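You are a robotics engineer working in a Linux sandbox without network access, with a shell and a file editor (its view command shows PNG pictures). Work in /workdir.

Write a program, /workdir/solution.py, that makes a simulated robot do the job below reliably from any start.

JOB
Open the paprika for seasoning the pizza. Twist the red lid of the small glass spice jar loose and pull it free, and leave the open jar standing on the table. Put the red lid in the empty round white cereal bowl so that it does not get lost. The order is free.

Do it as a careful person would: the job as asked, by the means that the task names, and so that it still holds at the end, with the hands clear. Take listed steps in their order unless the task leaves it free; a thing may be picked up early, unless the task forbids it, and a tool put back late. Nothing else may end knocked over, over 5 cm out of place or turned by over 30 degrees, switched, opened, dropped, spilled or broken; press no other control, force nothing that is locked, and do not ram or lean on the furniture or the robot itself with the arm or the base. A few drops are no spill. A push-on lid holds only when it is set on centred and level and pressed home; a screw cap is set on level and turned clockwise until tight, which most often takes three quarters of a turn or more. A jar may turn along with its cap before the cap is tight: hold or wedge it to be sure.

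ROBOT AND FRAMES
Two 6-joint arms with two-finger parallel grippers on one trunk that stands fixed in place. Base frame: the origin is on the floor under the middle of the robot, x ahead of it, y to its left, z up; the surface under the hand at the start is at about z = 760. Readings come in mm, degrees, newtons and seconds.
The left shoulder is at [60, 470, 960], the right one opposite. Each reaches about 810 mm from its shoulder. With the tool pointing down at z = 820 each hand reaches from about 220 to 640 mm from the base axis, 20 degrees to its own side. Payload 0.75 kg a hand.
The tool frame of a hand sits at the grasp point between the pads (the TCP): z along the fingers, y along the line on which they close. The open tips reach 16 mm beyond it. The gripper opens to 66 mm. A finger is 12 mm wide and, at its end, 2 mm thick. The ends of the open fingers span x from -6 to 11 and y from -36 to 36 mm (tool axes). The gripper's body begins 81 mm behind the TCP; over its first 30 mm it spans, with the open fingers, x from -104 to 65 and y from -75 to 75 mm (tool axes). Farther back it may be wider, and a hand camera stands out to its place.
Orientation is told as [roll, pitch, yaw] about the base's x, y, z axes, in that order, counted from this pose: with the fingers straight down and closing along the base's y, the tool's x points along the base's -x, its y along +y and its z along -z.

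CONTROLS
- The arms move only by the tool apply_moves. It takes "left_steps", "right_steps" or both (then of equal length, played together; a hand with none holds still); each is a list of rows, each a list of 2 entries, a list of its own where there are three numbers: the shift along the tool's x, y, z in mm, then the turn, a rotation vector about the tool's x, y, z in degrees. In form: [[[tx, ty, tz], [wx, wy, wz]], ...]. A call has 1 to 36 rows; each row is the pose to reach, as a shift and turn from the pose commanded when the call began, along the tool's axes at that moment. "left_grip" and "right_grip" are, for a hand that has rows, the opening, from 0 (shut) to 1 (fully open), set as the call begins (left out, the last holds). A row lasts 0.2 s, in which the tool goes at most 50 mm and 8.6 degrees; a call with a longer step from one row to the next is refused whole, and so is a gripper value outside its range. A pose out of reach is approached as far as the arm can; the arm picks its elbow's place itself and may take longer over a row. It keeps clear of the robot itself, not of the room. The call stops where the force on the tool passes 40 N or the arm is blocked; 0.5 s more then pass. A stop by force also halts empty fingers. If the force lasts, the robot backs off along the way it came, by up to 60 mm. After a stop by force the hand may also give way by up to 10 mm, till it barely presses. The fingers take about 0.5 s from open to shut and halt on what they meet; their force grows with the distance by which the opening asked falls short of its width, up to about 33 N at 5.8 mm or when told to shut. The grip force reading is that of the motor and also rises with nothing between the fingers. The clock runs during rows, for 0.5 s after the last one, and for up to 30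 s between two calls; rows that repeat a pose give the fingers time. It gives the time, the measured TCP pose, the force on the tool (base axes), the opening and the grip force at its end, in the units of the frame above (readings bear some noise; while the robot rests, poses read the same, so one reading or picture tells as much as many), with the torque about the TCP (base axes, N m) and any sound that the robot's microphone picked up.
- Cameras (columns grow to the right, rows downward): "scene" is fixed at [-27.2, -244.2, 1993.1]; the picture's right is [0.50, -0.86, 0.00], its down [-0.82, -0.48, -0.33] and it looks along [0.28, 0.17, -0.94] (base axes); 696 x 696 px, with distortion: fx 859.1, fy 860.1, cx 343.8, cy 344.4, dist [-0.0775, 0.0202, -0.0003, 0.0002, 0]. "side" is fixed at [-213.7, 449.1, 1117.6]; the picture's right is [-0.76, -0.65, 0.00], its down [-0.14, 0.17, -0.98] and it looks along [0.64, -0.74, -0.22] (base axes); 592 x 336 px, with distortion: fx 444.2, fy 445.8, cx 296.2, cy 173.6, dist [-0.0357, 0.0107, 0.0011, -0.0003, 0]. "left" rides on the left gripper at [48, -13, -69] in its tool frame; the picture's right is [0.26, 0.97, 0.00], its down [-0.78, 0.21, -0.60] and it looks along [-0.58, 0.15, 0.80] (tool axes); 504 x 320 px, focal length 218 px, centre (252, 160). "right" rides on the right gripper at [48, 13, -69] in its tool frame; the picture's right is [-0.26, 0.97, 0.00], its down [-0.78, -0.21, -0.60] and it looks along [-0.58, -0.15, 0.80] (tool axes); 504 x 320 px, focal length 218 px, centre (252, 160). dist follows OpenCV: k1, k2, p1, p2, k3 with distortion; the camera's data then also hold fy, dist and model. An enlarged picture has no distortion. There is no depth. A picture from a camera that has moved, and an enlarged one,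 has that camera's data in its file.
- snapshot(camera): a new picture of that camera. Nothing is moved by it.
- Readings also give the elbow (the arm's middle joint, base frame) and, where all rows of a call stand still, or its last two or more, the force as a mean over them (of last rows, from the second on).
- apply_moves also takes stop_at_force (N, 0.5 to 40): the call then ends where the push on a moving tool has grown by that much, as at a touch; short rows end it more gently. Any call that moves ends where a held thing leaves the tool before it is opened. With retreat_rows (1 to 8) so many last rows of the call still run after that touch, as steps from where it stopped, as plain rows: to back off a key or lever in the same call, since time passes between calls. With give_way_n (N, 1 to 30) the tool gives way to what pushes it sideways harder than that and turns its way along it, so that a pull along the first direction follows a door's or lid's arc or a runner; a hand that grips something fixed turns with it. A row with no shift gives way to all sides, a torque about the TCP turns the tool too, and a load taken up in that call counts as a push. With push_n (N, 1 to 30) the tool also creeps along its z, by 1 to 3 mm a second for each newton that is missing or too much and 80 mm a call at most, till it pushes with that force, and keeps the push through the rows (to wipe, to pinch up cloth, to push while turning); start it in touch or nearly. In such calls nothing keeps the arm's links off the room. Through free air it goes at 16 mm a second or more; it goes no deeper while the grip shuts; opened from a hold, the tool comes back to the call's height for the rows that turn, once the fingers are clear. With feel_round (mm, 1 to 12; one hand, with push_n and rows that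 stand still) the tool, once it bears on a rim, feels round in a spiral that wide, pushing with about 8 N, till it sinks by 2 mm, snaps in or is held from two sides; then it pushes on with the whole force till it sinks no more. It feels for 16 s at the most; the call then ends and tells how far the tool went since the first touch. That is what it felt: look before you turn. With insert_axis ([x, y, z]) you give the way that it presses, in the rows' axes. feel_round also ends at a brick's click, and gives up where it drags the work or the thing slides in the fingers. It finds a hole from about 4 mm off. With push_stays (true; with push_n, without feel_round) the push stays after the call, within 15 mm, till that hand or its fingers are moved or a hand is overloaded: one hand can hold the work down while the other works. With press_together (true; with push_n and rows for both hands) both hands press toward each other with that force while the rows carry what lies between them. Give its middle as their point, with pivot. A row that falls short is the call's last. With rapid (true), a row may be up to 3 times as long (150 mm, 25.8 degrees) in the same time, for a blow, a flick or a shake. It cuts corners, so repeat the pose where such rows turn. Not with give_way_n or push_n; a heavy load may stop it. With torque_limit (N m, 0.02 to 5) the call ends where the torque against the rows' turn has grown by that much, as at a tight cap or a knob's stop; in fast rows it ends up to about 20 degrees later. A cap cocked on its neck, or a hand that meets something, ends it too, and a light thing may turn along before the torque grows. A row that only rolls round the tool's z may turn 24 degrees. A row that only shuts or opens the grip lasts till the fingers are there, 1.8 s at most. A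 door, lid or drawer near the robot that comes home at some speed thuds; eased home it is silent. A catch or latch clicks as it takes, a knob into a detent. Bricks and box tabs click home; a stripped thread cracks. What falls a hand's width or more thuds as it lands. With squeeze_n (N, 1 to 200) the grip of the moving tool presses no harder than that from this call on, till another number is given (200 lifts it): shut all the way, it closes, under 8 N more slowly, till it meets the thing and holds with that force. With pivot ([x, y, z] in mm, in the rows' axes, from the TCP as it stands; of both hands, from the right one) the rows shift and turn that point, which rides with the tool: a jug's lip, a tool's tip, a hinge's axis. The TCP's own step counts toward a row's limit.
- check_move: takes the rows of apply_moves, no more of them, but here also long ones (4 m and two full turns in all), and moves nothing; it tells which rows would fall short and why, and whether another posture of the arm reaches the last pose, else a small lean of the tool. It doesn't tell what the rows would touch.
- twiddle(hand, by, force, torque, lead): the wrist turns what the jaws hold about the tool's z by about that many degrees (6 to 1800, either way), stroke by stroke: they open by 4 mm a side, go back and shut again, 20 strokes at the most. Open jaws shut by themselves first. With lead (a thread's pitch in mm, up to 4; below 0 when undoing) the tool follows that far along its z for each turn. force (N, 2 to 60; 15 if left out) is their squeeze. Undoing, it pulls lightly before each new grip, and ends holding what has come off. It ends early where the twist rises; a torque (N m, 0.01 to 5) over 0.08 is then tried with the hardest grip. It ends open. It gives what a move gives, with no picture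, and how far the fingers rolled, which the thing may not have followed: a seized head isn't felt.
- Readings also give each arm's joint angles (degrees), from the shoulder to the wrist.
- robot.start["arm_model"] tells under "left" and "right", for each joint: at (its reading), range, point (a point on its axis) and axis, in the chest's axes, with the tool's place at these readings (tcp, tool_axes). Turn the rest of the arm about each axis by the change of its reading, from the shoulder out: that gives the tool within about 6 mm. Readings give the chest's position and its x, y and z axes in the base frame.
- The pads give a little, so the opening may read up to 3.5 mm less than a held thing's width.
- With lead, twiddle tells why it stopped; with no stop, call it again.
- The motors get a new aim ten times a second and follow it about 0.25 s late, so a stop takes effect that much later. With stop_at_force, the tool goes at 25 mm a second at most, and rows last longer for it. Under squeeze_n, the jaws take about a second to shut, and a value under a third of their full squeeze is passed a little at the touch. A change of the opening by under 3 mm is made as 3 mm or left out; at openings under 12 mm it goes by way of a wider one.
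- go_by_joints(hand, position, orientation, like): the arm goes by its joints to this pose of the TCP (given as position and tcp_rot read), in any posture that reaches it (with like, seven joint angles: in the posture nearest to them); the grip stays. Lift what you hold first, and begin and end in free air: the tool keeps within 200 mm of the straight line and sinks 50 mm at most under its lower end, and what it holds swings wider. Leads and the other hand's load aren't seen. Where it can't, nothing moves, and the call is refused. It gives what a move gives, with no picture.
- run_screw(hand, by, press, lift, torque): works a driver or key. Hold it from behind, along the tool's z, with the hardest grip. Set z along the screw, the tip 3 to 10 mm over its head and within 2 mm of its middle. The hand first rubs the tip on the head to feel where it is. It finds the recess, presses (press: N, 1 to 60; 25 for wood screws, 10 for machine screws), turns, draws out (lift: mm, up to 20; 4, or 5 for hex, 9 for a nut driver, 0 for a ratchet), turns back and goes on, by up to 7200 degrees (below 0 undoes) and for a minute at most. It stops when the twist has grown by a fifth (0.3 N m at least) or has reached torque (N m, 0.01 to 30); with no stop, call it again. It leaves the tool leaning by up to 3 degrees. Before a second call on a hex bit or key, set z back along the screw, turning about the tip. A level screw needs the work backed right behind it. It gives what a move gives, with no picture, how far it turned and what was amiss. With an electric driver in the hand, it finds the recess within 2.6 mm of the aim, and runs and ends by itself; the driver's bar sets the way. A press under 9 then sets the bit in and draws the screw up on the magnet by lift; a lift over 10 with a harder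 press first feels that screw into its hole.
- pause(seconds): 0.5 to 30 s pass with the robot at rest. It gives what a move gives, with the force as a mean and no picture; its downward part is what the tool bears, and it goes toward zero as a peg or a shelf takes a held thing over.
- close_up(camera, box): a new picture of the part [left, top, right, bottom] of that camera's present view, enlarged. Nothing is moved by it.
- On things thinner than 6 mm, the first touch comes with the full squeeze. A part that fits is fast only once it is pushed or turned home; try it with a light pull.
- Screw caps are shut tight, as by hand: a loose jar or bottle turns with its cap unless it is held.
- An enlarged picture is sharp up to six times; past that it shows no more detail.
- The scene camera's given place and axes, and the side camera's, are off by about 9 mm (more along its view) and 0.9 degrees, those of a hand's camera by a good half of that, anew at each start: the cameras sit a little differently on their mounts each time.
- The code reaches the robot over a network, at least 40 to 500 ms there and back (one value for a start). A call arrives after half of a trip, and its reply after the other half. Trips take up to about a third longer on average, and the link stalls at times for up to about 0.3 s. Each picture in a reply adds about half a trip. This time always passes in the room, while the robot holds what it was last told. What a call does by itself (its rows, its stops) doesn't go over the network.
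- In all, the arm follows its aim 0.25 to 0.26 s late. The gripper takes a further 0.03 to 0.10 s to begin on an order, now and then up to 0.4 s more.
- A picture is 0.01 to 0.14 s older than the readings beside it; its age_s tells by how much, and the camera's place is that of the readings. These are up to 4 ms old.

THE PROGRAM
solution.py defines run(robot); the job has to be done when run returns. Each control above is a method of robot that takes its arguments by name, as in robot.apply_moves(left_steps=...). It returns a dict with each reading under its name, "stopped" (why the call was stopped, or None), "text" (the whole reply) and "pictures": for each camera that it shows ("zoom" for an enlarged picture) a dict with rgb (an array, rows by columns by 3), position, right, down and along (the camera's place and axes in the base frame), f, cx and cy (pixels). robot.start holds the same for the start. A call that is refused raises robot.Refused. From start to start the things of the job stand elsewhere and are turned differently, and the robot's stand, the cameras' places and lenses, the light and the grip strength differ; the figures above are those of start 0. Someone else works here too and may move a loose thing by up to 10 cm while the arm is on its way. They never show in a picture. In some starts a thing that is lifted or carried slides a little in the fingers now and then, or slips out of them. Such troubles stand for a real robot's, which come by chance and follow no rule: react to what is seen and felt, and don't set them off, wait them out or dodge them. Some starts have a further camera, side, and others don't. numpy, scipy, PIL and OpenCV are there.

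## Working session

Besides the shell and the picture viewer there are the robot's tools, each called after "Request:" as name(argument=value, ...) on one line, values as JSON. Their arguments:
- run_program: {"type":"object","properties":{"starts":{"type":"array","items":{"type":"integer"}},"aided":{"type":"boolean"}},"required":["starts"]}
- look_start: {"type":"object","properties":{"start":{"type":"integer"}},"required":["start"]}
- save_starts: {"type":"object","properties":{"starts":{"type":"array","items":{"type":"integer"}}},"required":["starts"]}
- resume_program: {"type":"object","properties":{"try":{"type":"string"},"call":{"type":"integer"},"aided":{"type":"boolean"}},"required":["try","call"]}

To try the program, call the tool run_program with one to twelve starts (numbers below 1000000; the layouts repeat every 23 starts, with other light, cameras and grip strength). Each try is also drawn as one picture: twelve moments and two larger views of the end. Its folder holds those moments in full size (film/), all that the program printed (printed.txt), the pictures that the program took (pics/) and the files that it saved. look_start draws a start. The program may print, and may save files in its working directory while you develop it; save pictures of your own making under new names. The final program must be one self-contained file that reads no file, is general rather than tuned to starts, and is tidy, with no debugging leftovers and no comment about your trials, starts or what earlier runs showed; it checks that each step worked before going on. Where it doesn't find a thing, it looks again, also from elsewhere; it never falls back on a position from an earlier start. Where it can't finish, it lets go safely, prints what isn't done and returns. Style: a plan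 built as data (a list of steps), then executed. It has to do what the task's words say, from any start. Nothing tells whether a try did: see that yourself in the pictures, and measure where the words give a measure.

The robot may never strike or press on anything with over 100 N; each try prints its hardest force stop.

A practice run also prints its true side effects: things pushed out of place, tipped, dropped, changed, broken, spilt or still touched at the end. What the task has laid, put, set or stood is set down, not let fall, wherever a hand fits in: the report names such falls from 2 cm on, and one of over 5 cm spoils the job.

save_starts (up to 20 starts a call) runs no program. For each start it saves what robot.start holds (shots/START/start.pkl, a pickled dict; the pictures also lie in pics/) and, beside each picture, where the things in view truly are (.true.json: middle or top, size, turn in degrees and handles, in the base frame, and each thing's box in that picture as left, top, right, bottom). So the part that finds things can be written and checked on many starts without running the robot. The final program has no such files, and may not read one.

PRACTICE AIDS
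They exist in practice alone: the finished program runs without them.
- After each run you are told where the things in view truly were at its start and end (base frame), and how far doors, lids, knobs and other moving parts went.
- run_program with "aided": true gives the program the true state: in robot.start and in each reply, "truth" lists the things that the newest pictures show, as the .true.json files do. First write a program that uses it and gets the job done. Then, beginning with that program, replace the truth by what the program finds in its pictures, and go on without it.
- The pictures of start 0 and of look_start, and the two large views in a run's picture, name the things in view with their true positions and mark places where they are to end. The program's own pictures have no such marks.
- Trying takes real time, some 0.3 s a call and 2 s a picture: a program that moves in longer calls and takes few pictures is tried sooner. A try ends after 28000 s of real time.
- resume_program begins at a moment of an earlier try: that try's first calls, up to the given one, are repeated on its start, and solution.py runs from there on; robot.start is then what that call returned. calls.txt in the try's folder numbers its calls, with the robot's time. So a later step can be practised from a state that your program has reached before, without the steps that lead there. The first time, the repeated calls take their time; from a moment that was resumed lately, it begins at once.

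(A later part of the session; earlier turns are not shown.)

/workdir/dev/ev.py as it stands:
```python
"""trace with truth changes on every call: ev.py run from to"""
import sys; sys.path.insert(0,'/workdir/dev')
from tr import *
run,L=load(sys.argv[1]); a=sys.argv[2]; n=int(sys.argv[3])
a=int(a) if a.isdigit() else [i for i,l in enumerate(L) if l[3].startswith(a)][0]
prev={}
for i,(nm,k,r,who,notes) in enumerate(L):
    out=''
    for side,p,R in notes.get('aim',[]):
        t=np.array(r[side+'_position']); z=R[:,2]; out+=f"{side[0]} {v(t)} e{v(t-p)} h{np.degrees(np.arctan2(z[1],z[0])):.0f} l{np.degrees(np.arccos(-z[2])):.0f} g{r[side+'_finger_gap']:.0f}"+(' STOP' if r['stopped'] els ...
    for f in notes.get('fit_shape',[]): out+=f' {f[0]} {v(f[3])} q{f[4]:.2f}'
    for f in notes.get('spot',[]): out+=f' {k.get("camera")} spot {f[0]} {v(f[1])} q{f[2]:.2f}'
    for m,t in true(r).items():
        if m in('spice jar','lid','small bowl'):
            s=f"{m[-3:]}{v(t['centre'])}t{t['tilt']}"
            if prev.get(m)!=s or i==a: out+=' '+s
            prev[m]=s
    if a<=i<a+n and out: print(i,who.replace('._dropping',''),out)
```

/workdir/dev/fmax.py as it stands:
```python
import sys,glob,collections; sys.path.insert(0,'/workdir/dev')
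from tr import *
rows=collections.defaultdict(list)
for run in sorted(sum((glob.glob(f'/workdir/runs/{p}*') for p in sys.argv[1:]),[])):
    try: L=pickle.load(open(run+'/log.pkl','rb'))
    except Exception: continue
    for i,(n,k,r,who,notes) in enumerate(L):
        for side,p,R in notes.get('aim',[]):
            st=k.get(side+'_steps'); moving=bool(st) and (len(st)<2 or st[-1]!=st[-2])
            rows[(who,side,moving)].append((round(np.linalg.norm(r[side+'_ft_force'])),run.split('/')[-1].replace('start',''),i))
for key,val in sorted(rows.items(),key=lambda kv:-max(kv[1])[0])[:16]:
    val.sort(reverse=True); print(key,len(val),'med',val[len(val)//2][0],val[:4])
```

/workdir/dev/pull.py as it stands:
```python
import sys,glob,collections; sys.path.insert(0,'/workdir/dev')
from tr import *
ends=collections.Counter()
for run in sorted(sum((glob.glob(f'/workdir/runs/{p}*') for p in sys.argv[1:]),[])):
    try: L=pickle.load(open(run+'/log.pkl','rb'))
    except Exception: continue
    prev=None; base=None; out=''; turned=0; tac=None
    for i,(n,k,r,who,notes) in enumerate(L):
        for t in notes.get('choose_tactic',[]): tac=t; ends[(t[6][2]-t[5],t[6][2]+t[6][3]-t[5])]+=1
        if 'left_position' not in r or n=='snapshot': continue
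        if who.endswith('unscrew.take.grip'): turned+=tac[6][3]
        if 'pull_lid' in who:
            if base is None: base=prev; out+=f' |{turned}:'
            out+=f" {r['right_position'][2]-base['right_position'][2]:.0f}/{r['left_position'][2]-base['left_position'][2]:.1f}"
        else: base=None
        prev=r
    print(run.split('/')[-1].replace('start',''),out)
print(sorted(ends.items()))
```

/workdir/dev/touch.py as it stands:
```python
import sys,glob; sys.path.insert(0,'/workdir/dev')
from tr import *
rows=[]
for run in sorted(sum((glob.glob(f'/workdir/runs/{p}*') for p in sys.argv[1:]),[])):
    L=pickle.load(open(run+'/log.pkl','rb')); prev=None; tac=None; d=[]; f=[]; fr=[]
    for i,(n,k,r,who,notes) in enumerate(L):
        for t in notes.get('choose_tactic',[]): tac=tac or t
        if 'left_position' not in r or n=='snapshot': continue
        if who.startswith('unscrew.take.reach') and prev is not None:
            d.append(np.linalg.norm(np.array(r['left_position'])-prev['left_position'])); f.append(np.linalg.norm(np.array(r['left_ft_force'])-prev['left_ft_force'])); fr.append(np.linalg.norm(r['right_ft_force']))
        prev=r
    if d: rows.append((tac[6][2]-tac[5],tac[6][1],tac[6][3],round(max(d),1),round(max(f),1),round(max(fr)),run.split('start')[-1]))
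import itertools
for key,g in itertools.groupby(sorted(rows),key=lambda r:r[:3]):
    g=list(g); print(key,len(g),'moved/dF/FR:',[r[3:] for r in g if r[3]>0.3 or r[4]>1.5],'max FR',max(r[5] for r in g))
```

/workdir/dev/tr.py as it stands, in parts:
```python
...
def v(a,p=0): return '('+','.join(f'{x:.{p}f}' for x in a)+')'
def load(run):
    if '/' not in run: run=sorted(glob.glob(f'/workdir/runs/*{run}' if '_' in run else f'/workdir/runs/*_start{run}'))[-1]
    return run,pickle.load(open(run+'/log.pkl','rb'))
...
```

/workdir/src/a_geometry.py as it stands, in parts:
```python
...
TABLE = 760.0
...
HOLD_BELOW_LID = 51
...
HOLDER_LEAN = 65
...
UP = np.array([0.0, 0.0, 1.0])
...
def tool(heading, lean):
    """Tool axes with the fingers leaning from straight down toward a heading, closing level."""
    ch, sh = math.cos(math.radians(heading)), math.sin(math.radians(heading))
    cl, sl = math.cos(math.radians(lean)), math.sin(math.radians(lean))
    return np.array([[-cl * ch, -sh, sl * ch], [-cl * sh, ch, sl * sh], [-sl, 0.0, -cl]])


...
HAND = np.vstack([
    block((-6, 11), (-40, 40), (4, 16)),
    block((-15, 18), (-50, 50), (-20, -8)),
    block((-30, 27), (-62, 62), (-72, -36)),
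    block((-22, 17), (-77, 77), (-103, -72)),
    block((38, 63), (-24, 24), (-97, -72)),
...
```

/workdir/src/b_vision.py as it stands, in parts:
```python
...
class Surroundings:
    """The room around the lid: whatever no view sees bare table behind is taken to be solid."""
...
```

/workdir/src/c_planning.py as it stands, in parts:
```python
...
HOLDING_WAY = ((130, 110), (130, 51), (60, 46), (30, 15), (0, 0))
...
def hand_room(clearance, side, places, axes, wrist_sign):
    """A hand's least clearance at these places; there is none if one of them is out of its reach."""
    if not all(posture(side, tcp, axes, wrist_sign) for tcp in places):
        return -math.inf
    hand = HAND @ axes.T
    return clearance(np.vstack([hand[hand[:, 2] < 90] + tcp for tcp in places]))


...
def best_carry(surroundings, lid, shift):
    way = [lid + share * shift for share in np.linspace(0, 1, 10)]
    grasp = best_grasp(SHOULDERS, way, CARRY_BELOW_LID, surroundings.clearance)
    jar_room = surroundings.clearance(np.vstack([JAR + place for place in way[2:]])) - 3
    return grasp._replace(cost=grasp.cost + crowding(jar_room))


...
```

Request:
run_program(starts=[344,367,390,413,328,351,374,325,339,322,333,436])

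```text
start 344: the program ran to its end; ended at 321 s after 184 calls; force stops 0; side effects: none; picture: runs/030_start344/film.png
truly, at the start (base frame, mm): spice jar middle [487.0, 172.0, 810.0], turned -149.0 degrees; lid middle [487.0, 172.0, 854.0], turned -149.0 degrees; small bowl middle [353.0, -31.0, 794.0], turned -132.0 degrees; salt shaker middle [420.0, 220.0, 804.0], turned -90.0 degrees; mozzarella piece middle [584.0, -69.0, 795.0], turned -87.0 degrees; mozzarella piece middle [582.0, -45.0, 794.0], turned -80.0 degrees; mozzarella piece middle [614.0, -92.0, 805.0], turned -89.0 degrees; mozzarella crumb middle [577.0, -20.0, 772.0], turned -82.0 degrees; mozzarella piece middle [597.0, -85.0, 784.0], turned -98.0 degrees; mozzarella piece middle [603.0, -42.0, 791.0], turned -92.0 degrees; mozzarella piece middle [621.0, -63.0, 801.0], turned -56.0 degrees; mozzarella piece middle [597.0, -61.0, 778.0], turned -88.0 degrees; pastry brush middle [520.0, 530.0, 766.0], turned -85.0 degrees; mozzarella piece middle [599.0, -15.0, 790.0], turned -100.0 degrees; mozzarella piece middle [625.0, -89.0, 785.0], turned -95.0 degrees; mozzarella piece middle [613.0, -35.0, 778.0], turned -104.0 degrees
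truly, at the end (base frame, mm): spice jar middle [463.0, 27.0, 810.0], turned -141.0 degrees; lid middle [355.0, -32.0, 777.0], turned 138.0 degrees; small bowl middle [353.0, -31.0, 794.0], turned -132.0 degrees; salt shaker middle [420.0, 220.0, 804.0], turned -90.0 degrees; wooden spoon middle [600.0, 500.0, 768.0], turned -94.0 degrees
Done: the open jar stands on the table and its lid lies in the bowl.

start 367: the program ran to its end; ended at 288 s after 190 calls; force stops 0; side effects: none; picture: runs/030_start367/film.png
truly, at the start (base frame, mm): spice jar middle [487.0, 172.0, 810.0], turned -149.0 degrees; lid middle [487.0, 172.0, 854.0], turned -149.0 degrees; small bowl middle [353.0, -31.0, 794.0], turned -132.0 degrees; mozzarella piece middle [582.0, -45.0, 794.0], turned -80.0 degrees; mozzarella piece middle [584.0, -69.0, 795.0], turned -87.0 degrees; mozzarella crumb middle [577.0, -20.0, 772.0], turned -82.0 degrees; mozzarella piece middle [614.0, -92.0, 805.0], turned -89.0 degrees; mozzarella piece middle [603.0, -42.0, 791.0], turned -92.0 degrees; mozzarella piece middle [597.0, -85.0, 784.0], turned -98.0 degrees; mozzarella piece middle [599.0, -15.0, 790.0], turned -100.0 degrees; mozzarella piece middle [597.0, -61.0, 778.0], turned -88.0 degrees; mozzarella piece middle [621.0, -63.0, 801.0], turned -56.0 degrees; mozzarella piece middle [613.0, -35.0, 778.0], turned -104.0 degrees; salt shaker middle [420.0, 220.0, 804.0], turned -90.0 degrees; square bowl middle [634.0, -35.0, 804.0], turned -90.0 degrees; mozzarella piece middle [628.0, -63.0, 786.0], turned -84.0 degrees
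truly, at the end (base frame, mm): spice jar middle [462.0, 41.0, 810.0], turned -127.0 degrees; lid middle [354.0, -28.0, 777.0], turned 123.0 degrees; small bowl middle [352.0, -29.0, 794.0], turned -131.0 degrees; salt shaker middle [420.0, 220.0, 804.0], turned -90.0 degrees; wooden spoon middle [600.0, 500.0, 768.0], turned -94.0 degrees
Done: the open jar stands on the table and its lid lies in the bowl.

start 390: the program ran to its end; ended at 289 s after 171 calls; force stops 0; side effects: none; picture: runs/030_start390/film.png
truly, at the start (base frame, mm): spice jar middle [487.0, 172.0, 810.0], turned -149.0 degrees; lid middle [487.0, 172.0, 854.0], turned -149.0 degrees; small bowl middle [353.0, -31.0, 794.0], turned -132.0 degrees; salt shaker middle [420.0, 220.0, 804.0], turned -90.0 degrees; mozzarella piece middle [582.0, -45.0, 794.0], turned -80.0 degrees; mozzarella piece middle [584.0, -69.0, 795.0], turned -87.0 degrees; mozzarella piece middle [614.0, -92.0, 805.0], turned -89.0 degrees; mozzarella piece middle [603.0, -42.0, 791.0], turned -92.0 degrees; mozzarella piece middle [597.0, -85.0, 784.0], turned -98.0 degrees; mozzarella piece middle [599.0, -15.0, 790.0], turned -100.0 degrees; mozzarella piece middle [597.0, -61.0, 778.0], turned -88.0 degrees; mozzarella piece middle [621.0, -63.0, 801.0], turned -56.0 degrees; mozzarella piece middle [613.0, -35.0, 778.0], turned -104.0 degrees; square bowl middle [634.0, -35.0, 804.0], turned -90.0 degrees; mozzarella piece middle [628.0, -63.0, 786.0], turned -84.0 degrees; mozzarella piece middle [625.0, -89.0, 785.0], turned -95.0 degrees
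truly, at the end (base frame, mm): spice jar middle [282.0, 93.0, 810.0], turned -141.0 degrees; lid middle [353.0, -29.0, 777.0], turned 97.0 degrees; small bowl middle [351.0, -31.0, 794.0], turned -131.0 degrees; salt shaker middle [420.0, 220.0, 804.0], turned -90.0 degrees; pastry brush middle [520.0, 530.0, 766.0], turned -85.0 degrees; wooden spoon middle [600.0, 500.0, 768.0], turned -94.0 degrees
Done: the open jar stands on the table and its lid lies in the bowl.

start 413: the program ran to its end; ended at 256 s after 167 calls; force stops 0; side effects: none; picture: runs/030_start413/film.png
truly, at the start (base frame, mm): spice jar middle [487.0, 172.0, 810.0], turned -149.0 degrees; lid middle [487.0, 172.0, 854.0], turned -149.0 degrees; small bowl middle [353.0, -31.0, 794.0], turned -132.0 degrees; salt shaker middle [420.0, 220.0, 804.0], turned -90.0 degrees; mozzarella piece middle [582.0, -45.0, 794.0], turned -80.0 degrees; mozzarella piece middle [584.0, -69.0, 795.0], turned -87.0 degrees; mozzarella crumb middle [577.0, -20.0, 772.0], turned -82.0 degrees; mozzarella piece middle [603.0, -42.0, 791.0], turned -92.0 degrees; mozzarella piece middle [599.0, -15.0, 790.0], turned -100.0 degrees; mozzarella piece middle [614.0, -92.0, 805.0], turned -89.0 degrees; mozzarella piece middle [597.0, -85.0, 784.0], turned -98.0 degrees; mozzarella piece middle [621.0, -63.0, 801.0], turned -56.0 degrees; mozzarella piece middle [597.0, -61.0, 778.0], turned -88.0 degrees; flowered plate middle [636.0, 167.0, 769.0], turned -90.0 degrees; mozzarella piece middle [613.0, -35.0, 778.0], turned -104.0 degrees; square bowl middle [634.0, -35.0, 804.0], turned -90.0 degrees
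truly, at the end (base frame, mm): spice jar middle [419.0, 78.0, 810.0], turned -140.0 degrees; lid middle [347.0, -115.0, 777.0], turned 132.0 degrees; small bowl middle [342.0, -119.0, 794.0], turned -131.0 degrees; salt shaker middle [422.0, 235.0, 804.0], turned -90.0 degrees; wooden spoon middle [600.0, 500.0, 768.0], turned -94.0 degrees
Done: the open jar stands on the table and its lid lies in the bowl.

start 328: the program ran to its end; ended at 299 s after 190 calls; force stops 0; side effects: none; picture: runs/030_start328/film.png
truly, at the start (base frame, mm): spice jar middle [490.0, 134.0, 810.0], turned 88.0 degrees; lid middle [490.0, 134.0, 854.0], turned 88.0 degrees; small bowl middle [350.0, -36.0, 794.0], turned 20.0 degrees; salt shaker middle [420.0, 220.0, 804.0], turned -90.0 degrees; flowered plate middle [636.0, 168.0, 769.0], turned -90.0 degrees; mozzarella piece middle [582.0, -44.0, 794.0], turned -80.0 degrees; mozzarella piece middle [584.0, -69.0, 795.0], turned -87.0 degrees; mozzarella crumb middle [577.0, -20.0, 772.0], turned -82.0 degrees; mozzarella piece middle [599.0, -14.0, 790.0], turned -100.0 degrees; mozzarella piece middle [614.0, -92.0, 805.0], turned -89.0 degrees; mozzarella piece middle [603.0, -42.0, 791.0], turned -92.0 degrees; mozzarella piece middle [597.0, -85.0, 784.0], turned -98.0 degrees; mozzarella piece middle [597.0, -61.0, 778.0], turned -88.0 degrees; mozzarella piece middle [621.0, -63.0, 801.0], turned -56.0 degrees; mozzarella crumb middle [639.0, 26.0, 773.0], turned -75.0 degrees; basil sprig middle [676.0, 84.0, 794.0], turned -89.0 degrees
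truly, at the end (base frame, mm): spice jar middle [480.0, 15.0, 810.0], turned 101.0 degrees; lid middle [353.0, -34.0, 777.0], turned 3.0 degrees; small bowl middle [349.0, -37.0, 794.0], turned 19.0 degrees; salt shaker middle [420.0, 220.0, 804.0], turned -90.0 degrees; wooden spoon middle [600.0, 500.0, 768.0], turned -94.0 degrees
Done: the open jar stands on the table and its lid lies in the bowl.

start 351: the program ran to its end; ended at 306 s after 190 calls; force stops 0; side effects: none; picture: runs/030_start351/film.png
truly, at the start (base frame, mm): spice jar middle [490.0, 134.0, 810.0], turned 88.0 degrees; lid middle [490.0, 134.0, 854.0], turned 88.0 degrees; small bowl middle [350.0, -36.0, 794.0], turned 20.0 degrees; salt shaker middle [420.0, 220.0, 804.0], turned -90.0 degrees; mozzarella piece middle [584.0, -69.0, 795.0], turned -87.0 degrees; mozzarella piece middle [582.0, -44.0, 794.0], turned -80.0 degrees; mozzarella piece middle [614.0, -92.0, 805.0], turned -89.0 degrees; mozzarella piece middle [597.0, -85.0, 784.0], turned -98.0 degrees; mozzarella crumb middle [577.0, -20.0, 772.0], turned -82.0 degrees; mozzarella piece middle [603.0, -42.0, 791.0], turned -92.0 degrees; mozzarella piece middle [597.0, -61.0, 778.0], turned -88.0 degrees; mozzarella piece middle [621.0, -63.0, 801.0], turned -56.0 degrees; mozzarella piece middle [599.0, -14.0, 790.0], turned -100.0 degrees; mozzarella piece middle [625.0, -89.0, 785.0], turned -95.0 degrees; mozzarella piece middle [638.0, -98.0, 798.0], turned -91.0 degrees; mozzarella piece middle [613.0, -35.0, 778.0], turned -104.0 degrees
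truly, at the end (base frame, mm): spice jar middle [479.0, 13.0, 810.0], turned 91.0 degrees; lid middle [355.0, -34.0, 777.0], turned -2.0 degrees; small bowl middle [349.0, -37.0, 794.0], turned 19.0 degrees; salt shaker middle [420.0, 220.0, 804.0], turned -90.0 degrees; wooden spoon middle [600.0, 500.0, 768.0], turned -94.0 degrees
Done: the open jar stands on the table and its lid lies in the bowl.

start 374: the program ran to its end; ended at 270 s after 171 calls; force stops 0; side effects: none; picture: runs/030_start374/film.png
truly, at the start (base frame, mm): spice jar middle [490.0, 134.0, 810.0], turned 88.0 degrees; lid middle [490.0, 134.0, 854.0], turned 88.0 degrees; small bowl middle [350.0, -36.0, 794.0], turned 20.0 degrees; salt shaker middle [420.0, 220.0, 804.0], turned -90.0 degrees; mozzarella piece middle [582.0, -45.0, 794.0], turned -80.0 degrees; mozzarella piece middle [584.0, -69.0, 795.0], turned -87.0 degrees; mozzarella piece middle [614.0, -92.0, 805.0], turned -89.0 degrees; mozzarella piece middle [603.0, -42.0, 791.0], turned -92.0 degrees; mozzarella piece middle [597.0, -85.0, 784.0], turned -98.0 degrees; mozzarella piece middle [599.0, -15.0, 790.0], turned -100.0 degrees; mozzarella piece middle [621.0, -63.0, 801.0], turned -56.0 degrees; mozzarella piece middle [613.0, -35.0, 778.0], turned -104.0 degrees; square bowl middle [634.0, -35.0, 804.0], turned -90.0 degrees; mozzarella piece middle [638.0, -98.0, 798.0], turned -91.0 degrees; mozzarella piece middle [660.0, -70.0, 795.0], turned -106.0 degrees; mozzarella piece middle [645.0, -49.0, 774.0], turned -90.0 degrees
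truly, at the end (base frame, mm): spice jar middle [296.0, 113.0, 810.0], turned 88.0 degrees; lid middle [405.0, -39.0, 777.0], turned -25.0 degrees; small bowl middle [404.0, -40.0, 794.0], turned 19.0 degrees; salt shaker middle [420.0, 220.0, 804.0], turned -90.0 degrees; pastry brush middle [520.0, 530.0, 766.0], turned -85.0 degrees; wooden spoon middle [600.0, 500.0, 768.0], turned -94.0 degrees
Done: the open jar stands on the table and its lid lies in the bowl.

start 325: the program ran to its end; ended at 351 s after 222 calls; force stops 0; side effects: none; picture: runs/030_start325/film.png
truly, at the start (base frame, mm): spice jar middle [499.0, 116.0, 810.0], turned 46.0 degrees; lid middle [499.0, 116.0, 854.0], turned 46.0 degrees; small bowl middle [408.0, -110.0, 794.0], turned -126.0 degrees; salt shaker middle [420.0, 170.0, 804.0], turned -90.0 degrees; mozzarella piece middle [582.0, -94.0, 794.0], turned -80.0 degrees; mozzarella piece middle [584.0, -119.0, 795.0], turned -87.0 degrees; mozzarella crumb middle [577.0, -70.0, 772.0], turned -82.0 degrees; mozzarella piece middle [614.0, -142.0, 805.0], turned -89.0 degrees; mozzarella piece middle [603.0, -92.0, 791.0], turned -92.0 degrees; mozzarella piece middle [597.0, -135.0, 784.0], turned -98.0 degrees; mozzarella piece middle [599.0, -64.0, 790.0], turned -100.0 degrees; mozzarella piece middle [597.0, -111.0, 778.0], turned -88.0 degrees; mozzarella piece middle [621.0, -113.0, 801.0], turned -56.0 degrees; mozzarella piece middle [613.0, -85.0, 778.0], turned -104.0 degrees; square bowl middle [634.0, -85.0, 804.0], turned -90.0 degrees; mozzarella piece middle [628.0, -113.0, 786.0], turned -84.0 degrees
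truly, at the end (base frame, mm): spice jar middle [363.0, 10.0, 810.0], turned 48.0 degrees; lid middle [450.0, -158.0, 777.0], turned -92.0 degrees; small bowl middle [445.0, -163.0, 794.0], turned -127.0 degrees; salt shaker middle [420.0, 170.0, 804.0], turned -90.0 degrees; pastry brush middle [520.0, 480.0, 766.0], turned -85.0 degrees; wooden spoon middle [600.0, 450.0, 768.0], turned -94.0 degrees; mozzarella piece middle [584.0, -119.0, 795.0], turned -87.0 degrees; mozzarella piece middle [614.0, -142.0, 805.0], turned -89.0 degrees; mozzarella piece middle [597.0, -135.0, 784.0], turned -98.0 degrees
Trouble: the left arm cannot reach its place.
Done: the open jar stands on the table and its lid lies in the bowl.

start 339: the program ran to its end; ended at 204 s after 131 calls; force stops 0; side effects: none; picture: runs/030_start339/film.png
truly, at the start (base frame, mm): spice jar middle [488.0, -35.0, 810.0], turned 133.0 degrees; lid middle [488.0, -35.0, 854.0], turned 133.0 degrees; small bowl middle [352.0, -45.0, 794.0], turned 79.0 degrees; salt shaker middle [470.0, 270.0, 804.0], turned -90.0 degrees
truly, at the end (base frame, mm): spice jar middle [485.0, -39.0, 810.0], turned 131.0 degrees; lid middle [353.0, -43.0, 777.0], turned 34.0 degrees; small bowl middle [352.0, -44.0, 794.0], turned 79.0 degrees; salt shaker middle [470.0, 270.0, 804.0], turned -90.0 degrees; pastry brush middle [570.0, 580.0, 766.0], turned -85.0 degrees
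Done: the open jar stands on the table and its lid lies in the bowl.

start 322: the program ran to its end; ended at 226 s after 132 calls; force stops 0; side effects: none; picture: runs/030_start322/film.png
truly, at the start (base frame, mm): spice jar middle [364.0, 38.0, 810.0], turned -125.0 degrees; lid middle [364.0, 38.0, 854.0], turned -125.0 degrees; small bowl middle [334.0, -140.0, 794.0], turned 64.0 degrees; salt shaker middle [420.0, 270.0, 804.0], turned -90.0 degrees; mozzarella piece middle [582.0, 5.0, 794.0], turned -80.0 degrees; mozzarella piece middle [584.0, -19.0, 795.0], turned -87.0 degrees; mozzarella piece middle [599.0, 35.0, 790.0], turned -100.0 degrees; mozzarella piece middle [603.0, 8.0, 791.0], turned -92.0 degrees; mozzarella piece middle [597.0, -11.0, 778.0], turned -88.0 degrees; mozzarella piece middle [621.0, -13.0, 801.0], turned -56.0 degrees; mozzarella piece middle [613.0, 15.0, 778.0], turned -104.0 degrees; mozzarella piece middle [597.0, -35.0, 784.0], turned -98.0 degrees; mozzarella piece middle [614.0, -42.0, 805.0], turned -89.0 degrees; square bowl middle [634.0, 15.0, 804.0], turned -90.0 degrees; mozzarella crumb middle [639.0, 76.0, 773.0], turned -75.0 degrees; mozzarella piece middle [625.0, -39.0, 785.0], turned -95.0 degrees
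truly, at the end (base frame, mm): spice jar middle [369.0, 39.0, 810.0], turned -117.0 degrees; lid middle [337.0, -140.0, 777.0], turned 101.0 degrees; small bowl middle [334.0, -140.0, 794.0], turned 64.0 degrees; salt shaker middle [420.0, 270.0, 804.0], turned -90.0 degrees; wooden spoon middle [600.0, 550.0, 768.0], turned -94.0 degrees; flowered plate middle [636.0, 217.0, 769.0], turned -90.0 degrees
Done: the open jar stands on the table and its lid lies in the bowl.

start 333: the program ran to its end; ended at 244 s after 163 calls; force stops 0; side effects: none; picture: runs/030_start333/film.png
truly, at the start (base frame, mm): spice jar middle [458.0, 32.0, 810.0], turned 99.0 degrees; lid middle [458.0, 32.0, 854.0], turned 99.0 degrees; small bowl middle [322.0, -125.0, 794.0], turned -46.0 degrees; salt shaker middle [420.0, 270.0, 804.0], turned -90.0 degrees; mozzarella piece middle [582.0, 6.0, 794.0], turned -80.0 degrees; mozzarella piece middle [584.0, -19.0, 795.0], turned -87.0 degrees; mozzarella piece middle [599.0, 36.0, 790.0], turned -100.0 degrees; mozzarella piece middle [603.0, 8.0, 791.0], turned -92.0 degrees; mozzarella piece middle [597.0, -11.0, 778.0], turned -88.0 degrees; mozzarella piece middle [621.0, -13.0, 801.0], turned -56.0 degrees; mozzarella piece middle [614.0, -42.0, 805.0], turned -89.0 degrees; mozzarella piece middle [597.0, -35.0, 784.0], turned -98.0 degrees; mozzarella piece middle [613.0, 15.0, 778.0], turned -104.0 degrees; square bowl middle [634.0, 15.0, 804.0], turned -90.0 degrees; mozzarella crumb middle [639.0, 76.0, 773.0], turned -75.0 degrees; mozzarella piece middle [638.0, -48.0, 798.0], turned -91.0 degrees
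truly, at the end (base frame, mm): spice jar middle [431.0, 6.0, 810.0], turned 105.0 degrees; lid middle [323.0, -123.0, 777.0], turned -26.0 degrees; small bowl middle [322.0, -127.0, 794.0], turned -46.0 degrees; salt shaker middle [420.0, 270.0, 804.0], turned -90.0 degrees; pastry brush middle [520.0, 580.0, 766.0], turned -85.0 degrees; wooden spoon middle [600.0, 550.0, 768.0], turned -94.0 degrees; flowered plate middle [636.0, 218.0, 769.0], turned -90.0 degrees
Done: the open jar stands on the table and its lid lies in the bowl.

start 436: the program ran to its end; ended at 253 s after 174 calls; force stops 0; side effects: none; picture: runs/030_start436/film.png
truly, at the start (base frame, mm): spice jar middle [487.0, 172.0, 810.0], turned -149.0 degrees; lid middle [487.0, 172.0, 854.0], turned -149.0 degrees; small bowl middle [353.0, -31.0, 794.0], turned -132.0 degrees; salt shaker middle [420.0, 220.0, 804.0], turned -90.0 degrees; mozzarella piece middle [584.0, -69.0, 795.0], turned -87.0 degrees; mozzarella piece middle [582.0, -44.0, 794.0], turned -80.0 degrees; mozzarella piece middle [614.0, -92.0, 805.0], turned -89.0 degrees; mozzarella piece middle [597.0, -85.0, 784.0], turned -98.0 degrees; mozzarella piece middle [603.0, -42.0, 791.0], turned -92.0 degrees; mozzarella piece middle [621.0, -63.0, 801.0], turned -56.0 degrees; mozzarella piece middle [597.0, -61.0, 778.0], turned -88.0 degrees; mozzarella piece middle [599.0, -14.0, 790.0], turned -100.0 degrees; mozzarella piece middle [613.0, -35.0, 778.0], turned -104.0 degrees; mozzarella piece middle [625.0, -89.0, 785.0], turned -95.0 degrees; mozzarella piece middle [638.0, -98.0, 798.0], turned -91.0 degrees; square bowl middle [634.0, -35.0, 804.0], turned -90.0 degrees
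truly, at the end (base frame, mm): spice jar middle [281.0, 96.0, 810.0], turned -139.0 degrees; lid middle [438.0, -68.0, 777.0], turned 98.0 degrees; small bowl middle [434.0, -70.0, 794.0], turned -131.0 degrees; salt shaker middle [420.0, 220.0, 804.0], turned -90.0 degrees; pastry brush middle [520.0, 530.0, 766.0], turned -85.0 degrees; wooden spoon middle [600.0, 500.0, 768.0], turned -94.0 degrees
Done: the open jar stands on the table and its lid lies in the bowl.
```

```bash
cd /workdir && python3 dev/sm.py 030; python3 dev/touch.py 030 | cut -c1-220 | sed 's/np.float64//g'; python3 dev/pull.py 030; python3 dev/fmax.py 030 | head -4; python3 dev/ev.py 030_start413 fetch_jar 52 | cut -c1-110
```

```text
030_start322 [c1 sh(0,0) h-80 st(38, 60, 60) ] strokes 5 tilt 0 F 33 b:lay_l0.56
030_start325 [c575 sh(-80,-80) h-120 st(38, 40, 60) left] [c41 sh(-60,-20) h-60 st(38, 60, 60) left] strokes 5 tilt 0 F 27 b:lay_l0.62
030_start328 [c254 sh(-20,-120) h-80 st(38, 40, 40) left] strokes 7 tilt 0 F 28 b:lay_l0.60
030_start333 [c38 sh(-40,-20) h-90 st(38, 50, 60) left] strokes 5 tilt 0 F 29 b:lay_l0.58
030_start339 [c97 sh(0,0) h-90 st(38, 30, 60) ] strokes 5 tilt 0 F 23 b:lay_l0.56
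030_start344 [c261 sh(-20,-140) h-80 st(45, 40, 40) left] strokes 7 tilt 0 F 23 b:lay_l0.56
030_start351 [c254 sh(-20,-120) h-80 st(38, 40, 40) left] strokes 7 tilt 0 F 28 b:lay_l0.42
030_start367 [c282 sh(-20,-140) h-80 st(38, 40, 40) left] strokes 7 tilt 0 F 24 b:lay_l0.56
030_start374 [c148 sh(-200,-20) h-90 st(38, 50, 60) left] strokes 5 tilt 0 F 28 b:lay_l0.38
030_start390 [c168 sh(-200,-80) h-90 st(38, 60, 60) left] strokes 5 tilt 0 F 21 b:lay_l0.54
030_start413 [c345 sh(-80,-100) h-120 st(45, 30, 60) left] strokes 5 tilt 0 F 31 b:lay_l0.40
030_start436 [c188 sh(-200,-80) h-90 st(38, 60, 60) left] strokes 5 tilt 0 F 21 b:lay_l0.00
(120, 38, 40) 3 moved/dF/FR: [((0.3), (2.1), 25, '328'), ((0.4), (1.6), 24, '351'), ((3.9), (2.7), 24, '367')] max FR 25
(120, 38, 60) 1 moved/dF/FR: [((0.1), (2.4), 18, '339')] max FR 18
(120, 45, 40) 1 moved/dF/FR: [((0.2), (2.5), 17, '344')] max FR 17
(140, 38, 60) 3 moved/dF/FR: [((0.2), (2.8), 23, '374'), ((0.4), (2.3), 19, '322'), ((0.5), (2.0), 19, '333')] max FR 23
(150, 38, 60) 2 moved/dF/FR: [((0.3), (1.9), 17, '390')] max FR 17
(150, 45, 60) 1 moved/dF/FR: [((6.7), (4.2), 31, '413')] max FR 31
(160, 38, 60) 1 moved/dF/FR: [((0.4), (2.4), 16, '325')] max FR 16
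030_322  |300: 6/0.1 9/0.1 18/0.1 31/0.1
030_325  |300: 4/-0.1 8/-0.2 20/-0.2
030_328  |280: 3/0.0 7/0.0 16/-0.3 26/-0.3
030_333  |300: 4/-0.1 9/-0.1 19/-0.1
030_339  |300: 5/-0.1 8/-0.3 19/-0.4
030_344  |280: 1/-0.1 2/-0.5 9/-0.5 24/-0.1
030_351  |280: 4/0.1 7/-0.1 16/-0.1 27/-0.1
030_367  |280: 2/-0.2 5/-0.1 11/-0.1 24/-0.2
030_374  |300: 7/-0.1 8/-0.2 13/-0.3 26/-0.3
030_390  |300: 4/0.2 9/0.3 17/0.3 27/0.3
030_413  |300: 1/0.1 2/0.4 4/0.4 14/0.3 30/-1.1
030_436  |300: 5/0.2 9/0.3 15/0.3 27/0.3
[((120, 160), 4), ((120, 180), 2), ((140, 200), 3), ((150, 210), 3), ((160, 220), 1)]
('unscrew', 'right', False) 80 med 18 [(33, '030_322', 54), (32, '030_322', 84), (32, '030_322', 74), (32, '030_322', 64)]
('unscrew.take.reach', 'right', False) 136 med 18 [(31, '030_413', 106), (31, '030_413', 96), (28, '030_413', 126), (28, '030_413', 116)]
('unscrew', 'right', True) 112 med 13 [(28, '030_328', 123), (28, '030_328', 93), (27, '030_351', 123), (27, '030_351', 93)]
('unscrew.release.grip', 'right', False) 56 med 14 [(27, '030_333', 116), (25, '030_333', 96), (24, '030_374', 123), (24, '030_322', 75)]
29 fetch_jar l (472,172,1014) e(0,1,2) h19 l8 g66
30 fetch_jar.close_in l (481,173,958) e(2,-1,5) h19 l8 g66
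32 fetch_jar.close_in.sight.look  lid (494,180,849) q0.83
33 fetch_jar.close_in l (490,176,894) e(2,-1,6) h19 l8 g66
35 fetch_jar.close_in.sight.look  lid (492,176,851) q0.73
36 fetch_jar.take.reach l (491,176,851) e(1,-1,6) h19 l8 g66
37 fetch_jar.take.reach l (492,175,821) e(2,-2,6) h19 l8 g66
38 fetch_jar.take.grip l (492,176,820) e(2,-2,5) h19 l8 g42
39 fetch_jar.check_unmoved.view  scene spot lid (360,27,854) q0.00
40 fetch_jar.check_unmoved.view  scene spot bowl (363,-33,828) q1.00
41 fetch_jar l (490,178,820) e(-0,0,-7) h19 l8 g42
42 fetch_jar l (488,179,822) e(-3,2,-16) h19 l8 g42
43 fetch_jar l (486,180,828) e(-4,3,-21) h19 l8 g42
44 fetch_jar l (478,168,834) e(-2,3,-18) h19 l8 g42
45 fetch_jar l (469,156,835) e(-2,4,-18) h19 l8 g41
46 fetch_jar l (458,144,835) e(-2,4,-17) h19 l8 g41
47 fetch_jar l (448,131,838) e(-2,4,-15) h19 l8 g41
48 fetch_jar l (440,119,840) e(-1,5,-13) h19 l8 g41
49 fetch_jar l (430,104,845) e(-0,2,-7) h19 l8 g41
50 fetch_jar l (420,91,850) e(-0,2,-3) h19 l8 g41
51 fetch_jar l (412,79,854) e(1,2,1) h19 l8 g41
52 fetch_jar.release.hang l (412,78,848) e(2,0,4) h19 l8 g41
53 fetch_jar.release.touch_down l (413,77,842) e(2,0,4) h19 l8 g41
54 fetch_jar.release.touch_down l (413,76,837) e(3,-1,4) h19 l8 g41
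55 fetch_jar.release.touch_down l (413,77,835) e(3,-0,6) h19 l8 g41
56 fetch_jar.release.touch_down l (414,76,835) e(3,-1,11) h19 l8 g41
57 fetch_jar.release.touch_down.hang l (414,76,835) e(3,-1,3) h19 l8 g41
58 fetch_jar.release.grip l (413,76,835) e(3,-1,3) h19 l8 g66
59 fetch_jar.park.withdraw l (410,81,862) e(-0,4,-20) h19 l8 g66
60 fetch_jar.park.withdraw l (406,77,945) e(1,2,-20) h19 l8 g66
61 fetch_jar.park.travel l (291,368,1010) e(1,-2,0) h-45 l10 g66
62 fetch_jar.view  scene spot lid (421,71,854) q1.00
63 hold_jar.travel.by_joints l (473,185,962) e(-2,-1,-6) h-120 l65 g66
64 hold_jar.close_in l (474,186,905) e(-1,-0,-4) h-120 l65 g66
66 hold_jar.close_in.sight.look  lid (405,69,834) q0.98
67 hold_jar.close_in l (431,119,850) e(-1,3,-5) h-120 l65 g66
69 hold_jar.close_in.sight.look  lid (405,71,841) q0.92
70 hold_jar.check_unmoved.view  scene spot lid (421,71,854) q1.00
71 hold_jar.check_unmoved.view  scene spot bowl (363,-33,828) q1.00
72 hold_jar.take.reach l (416,94,815) e(-3,3,-5) h-120 l65 g66
73 hold_jar.take.reach l (410,66,811) e(-1,-6,15) h-120 l65 g66
74 hold_jar.take.grip l (410,66,811) e(-1,-6,14) h-120 l65 g40
75 unscrew r (341,38,977) e(-1,-4,4) h30 l45 g66
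76 unscrew.close_in r (365,54,930) e(-2,-3,4) h30 l45 g66
78 unscrew.close_in.sight.look  lid (409,77,851) q0.90
79 unscrew.close_in r (384,63,895) e(-1,-0,5) h30 l45 g66
```

View /workdir/runs/030_start413/film.png

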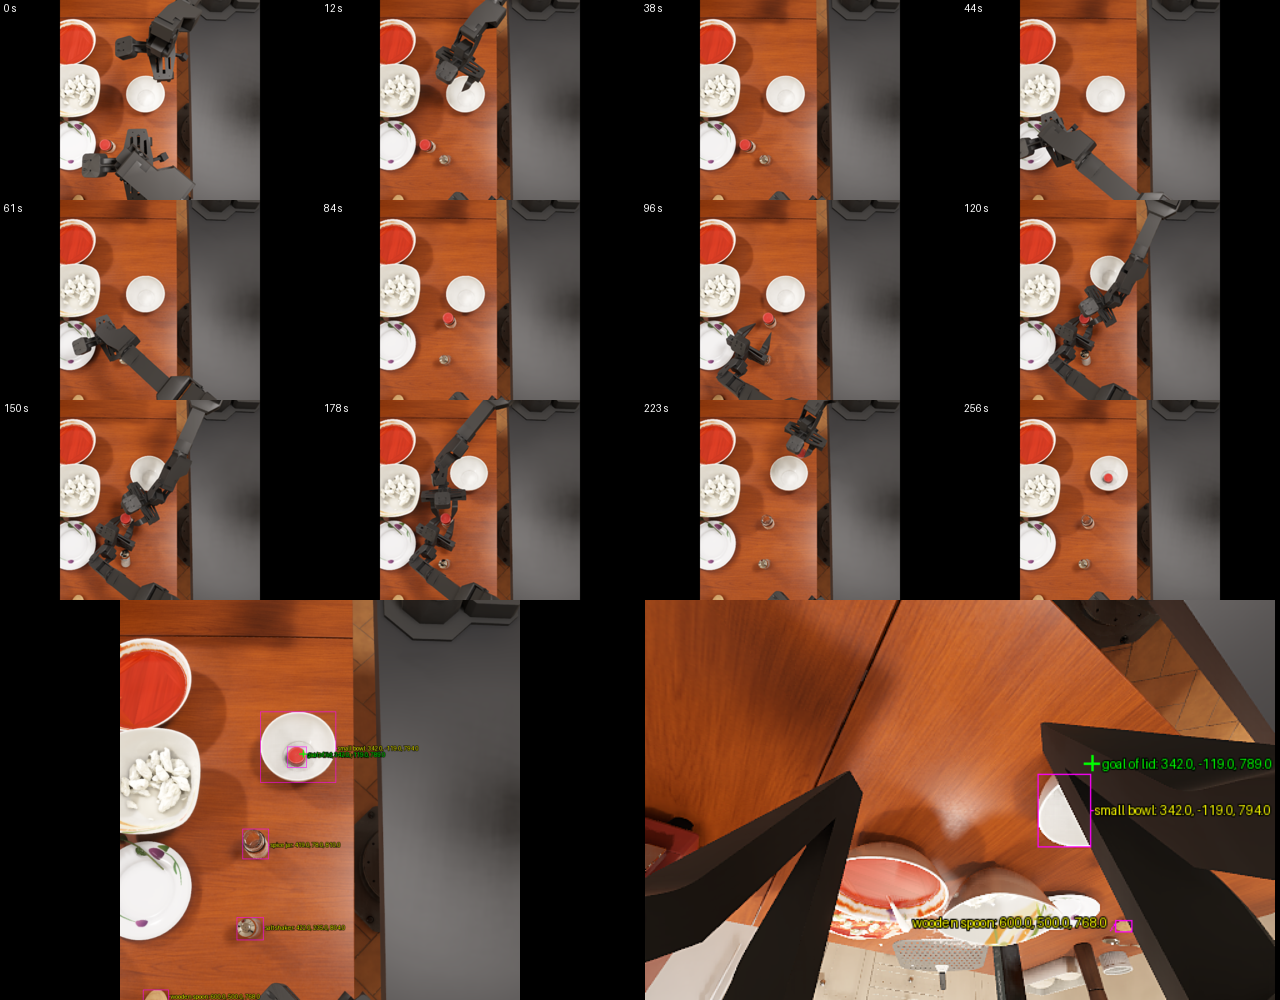

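```bash
cd /workdir && cat > dev/plan.py <<'EOF'
"""plan.py run [k]: map picture and best options of a logged choose_tactic"""
import sys; sys.path.insert(0,'/workdir/dev')
from tr import *
src=''.join(open(f'/workdir/src/{n}.py').read()+'\n' for n in ('a_geometry','b_vision','c_planning'))
exec(src)
def surr(run,k=0):
    run,L=load(run); t=[t for l in L for t in l[4].get('choose_tactic',[])][k]
    s=Surroundings.__new__(Surroundings); s.corner=t[0]; s.room=t[1].astype(float)
    free=(s.room[:,:,0]>0); s.nearest_x=270
    return s,t,L
def holder_room(s,lid,heading):
    axes=tool(heading,HOLDER_LEAN); way=[lid-back*axes[:,2]+(up-HOLD_BELOW_LID)*UP for back,up in HOLDING_WAY]
    return hand_room(s.clearance,'left',way,axes,-1)
def picture(s,t,name):
    from PIL import Image,ImageDraw
    h=(s.room<=0).sum(2); im=Image.fromarray(np.uint8(255-np.clip(h*18,0,255))[::-1,::-1]).convert('RGB').resize((h.shape[1]*7,h.shape[0]*7),0)
    d=ImageDraw.Draw(im); P=lambda p:(im.size[0]-(p[1]-s.corner[1])-3,im.size[1]-(p[0]-s.corner[0])-3)
    def circ(p,r,c): x,y=P(p); d.ellipse([x-r,y-r,x+r,y+r],outline=c)
    lid=t[2]; circ(lid,22,'red'); circ(lid+t[4],22,'green'); axes=tool(t[5],HOLDER_LEAN)
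    for p in HAND@axes.T+lid+t[4]-HOLD_BELOW_LID*UP:
        if p[2]<TABLE+95: circ(p,1,'blue')
    d.text((4,4),name,fill='red'); return im
if __name__=='__main__':
    from PIL import Image
    ims=[]
    for run in sys.argv[1:]:
        s,t,L=surr(run); lid=t[2]; c=best_carry(s,lid,t[4]) if t[4].any() else None
        print(run,'lid',v(lid),'cost',round(t[3]),v(t[4]),t[5],t[6],'holder room',holder_room(s,lid+t[4],t[5]),'carry',c and round(c.cost))
        ims.append(picture(s,t,run))
    W=Image.new('RGB',(567*min(3,len(ims)),567*((len(ims)+2)//3)),'white')
    for i,im in enumerate(ims): W.paste(im,(567*(i%3),567*(i//3)))
    W.save('/tmp/m.png')
EOF
python3 dev/plan.py 030_start413 030_start390 030_start344 030_start325 030_start328 030_start374
```

```text
030_start413 lid (492,178,854) cost 345 (-80,-100,0) -120 (25.780257683857336, 45, 30, 60) holder room 7.0 carry 184
030_start390 lid (492,179,854) cost 168 (-200,-80,0) -90 (2.84072484598488, 38, 60, 60) holder room 28.0 carry 98
030_start344 lid (492,178,854) cost 261 (-20,-140,0) -80 (29.50077682149613, 45, 40, 40) holder room 9.8984375 carry 101
030_start325 lid (505,115,854) cost 575 (-80,-80,0) -120 (9.184971008979971, 38, 40, 60) holder room -7.0 carry 77
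030_start328 lid (491,137,854) cost 254 (-20,-120,0) -80 (24.830962009651117, 38, 40, 40) holder room 7.0 carry 92
030_start374 lid (491,137,854) cost 148 (-200,-20,0) -90 (13.526725690088554, 38, 50, 60) holder room 35.0 carry 68
```

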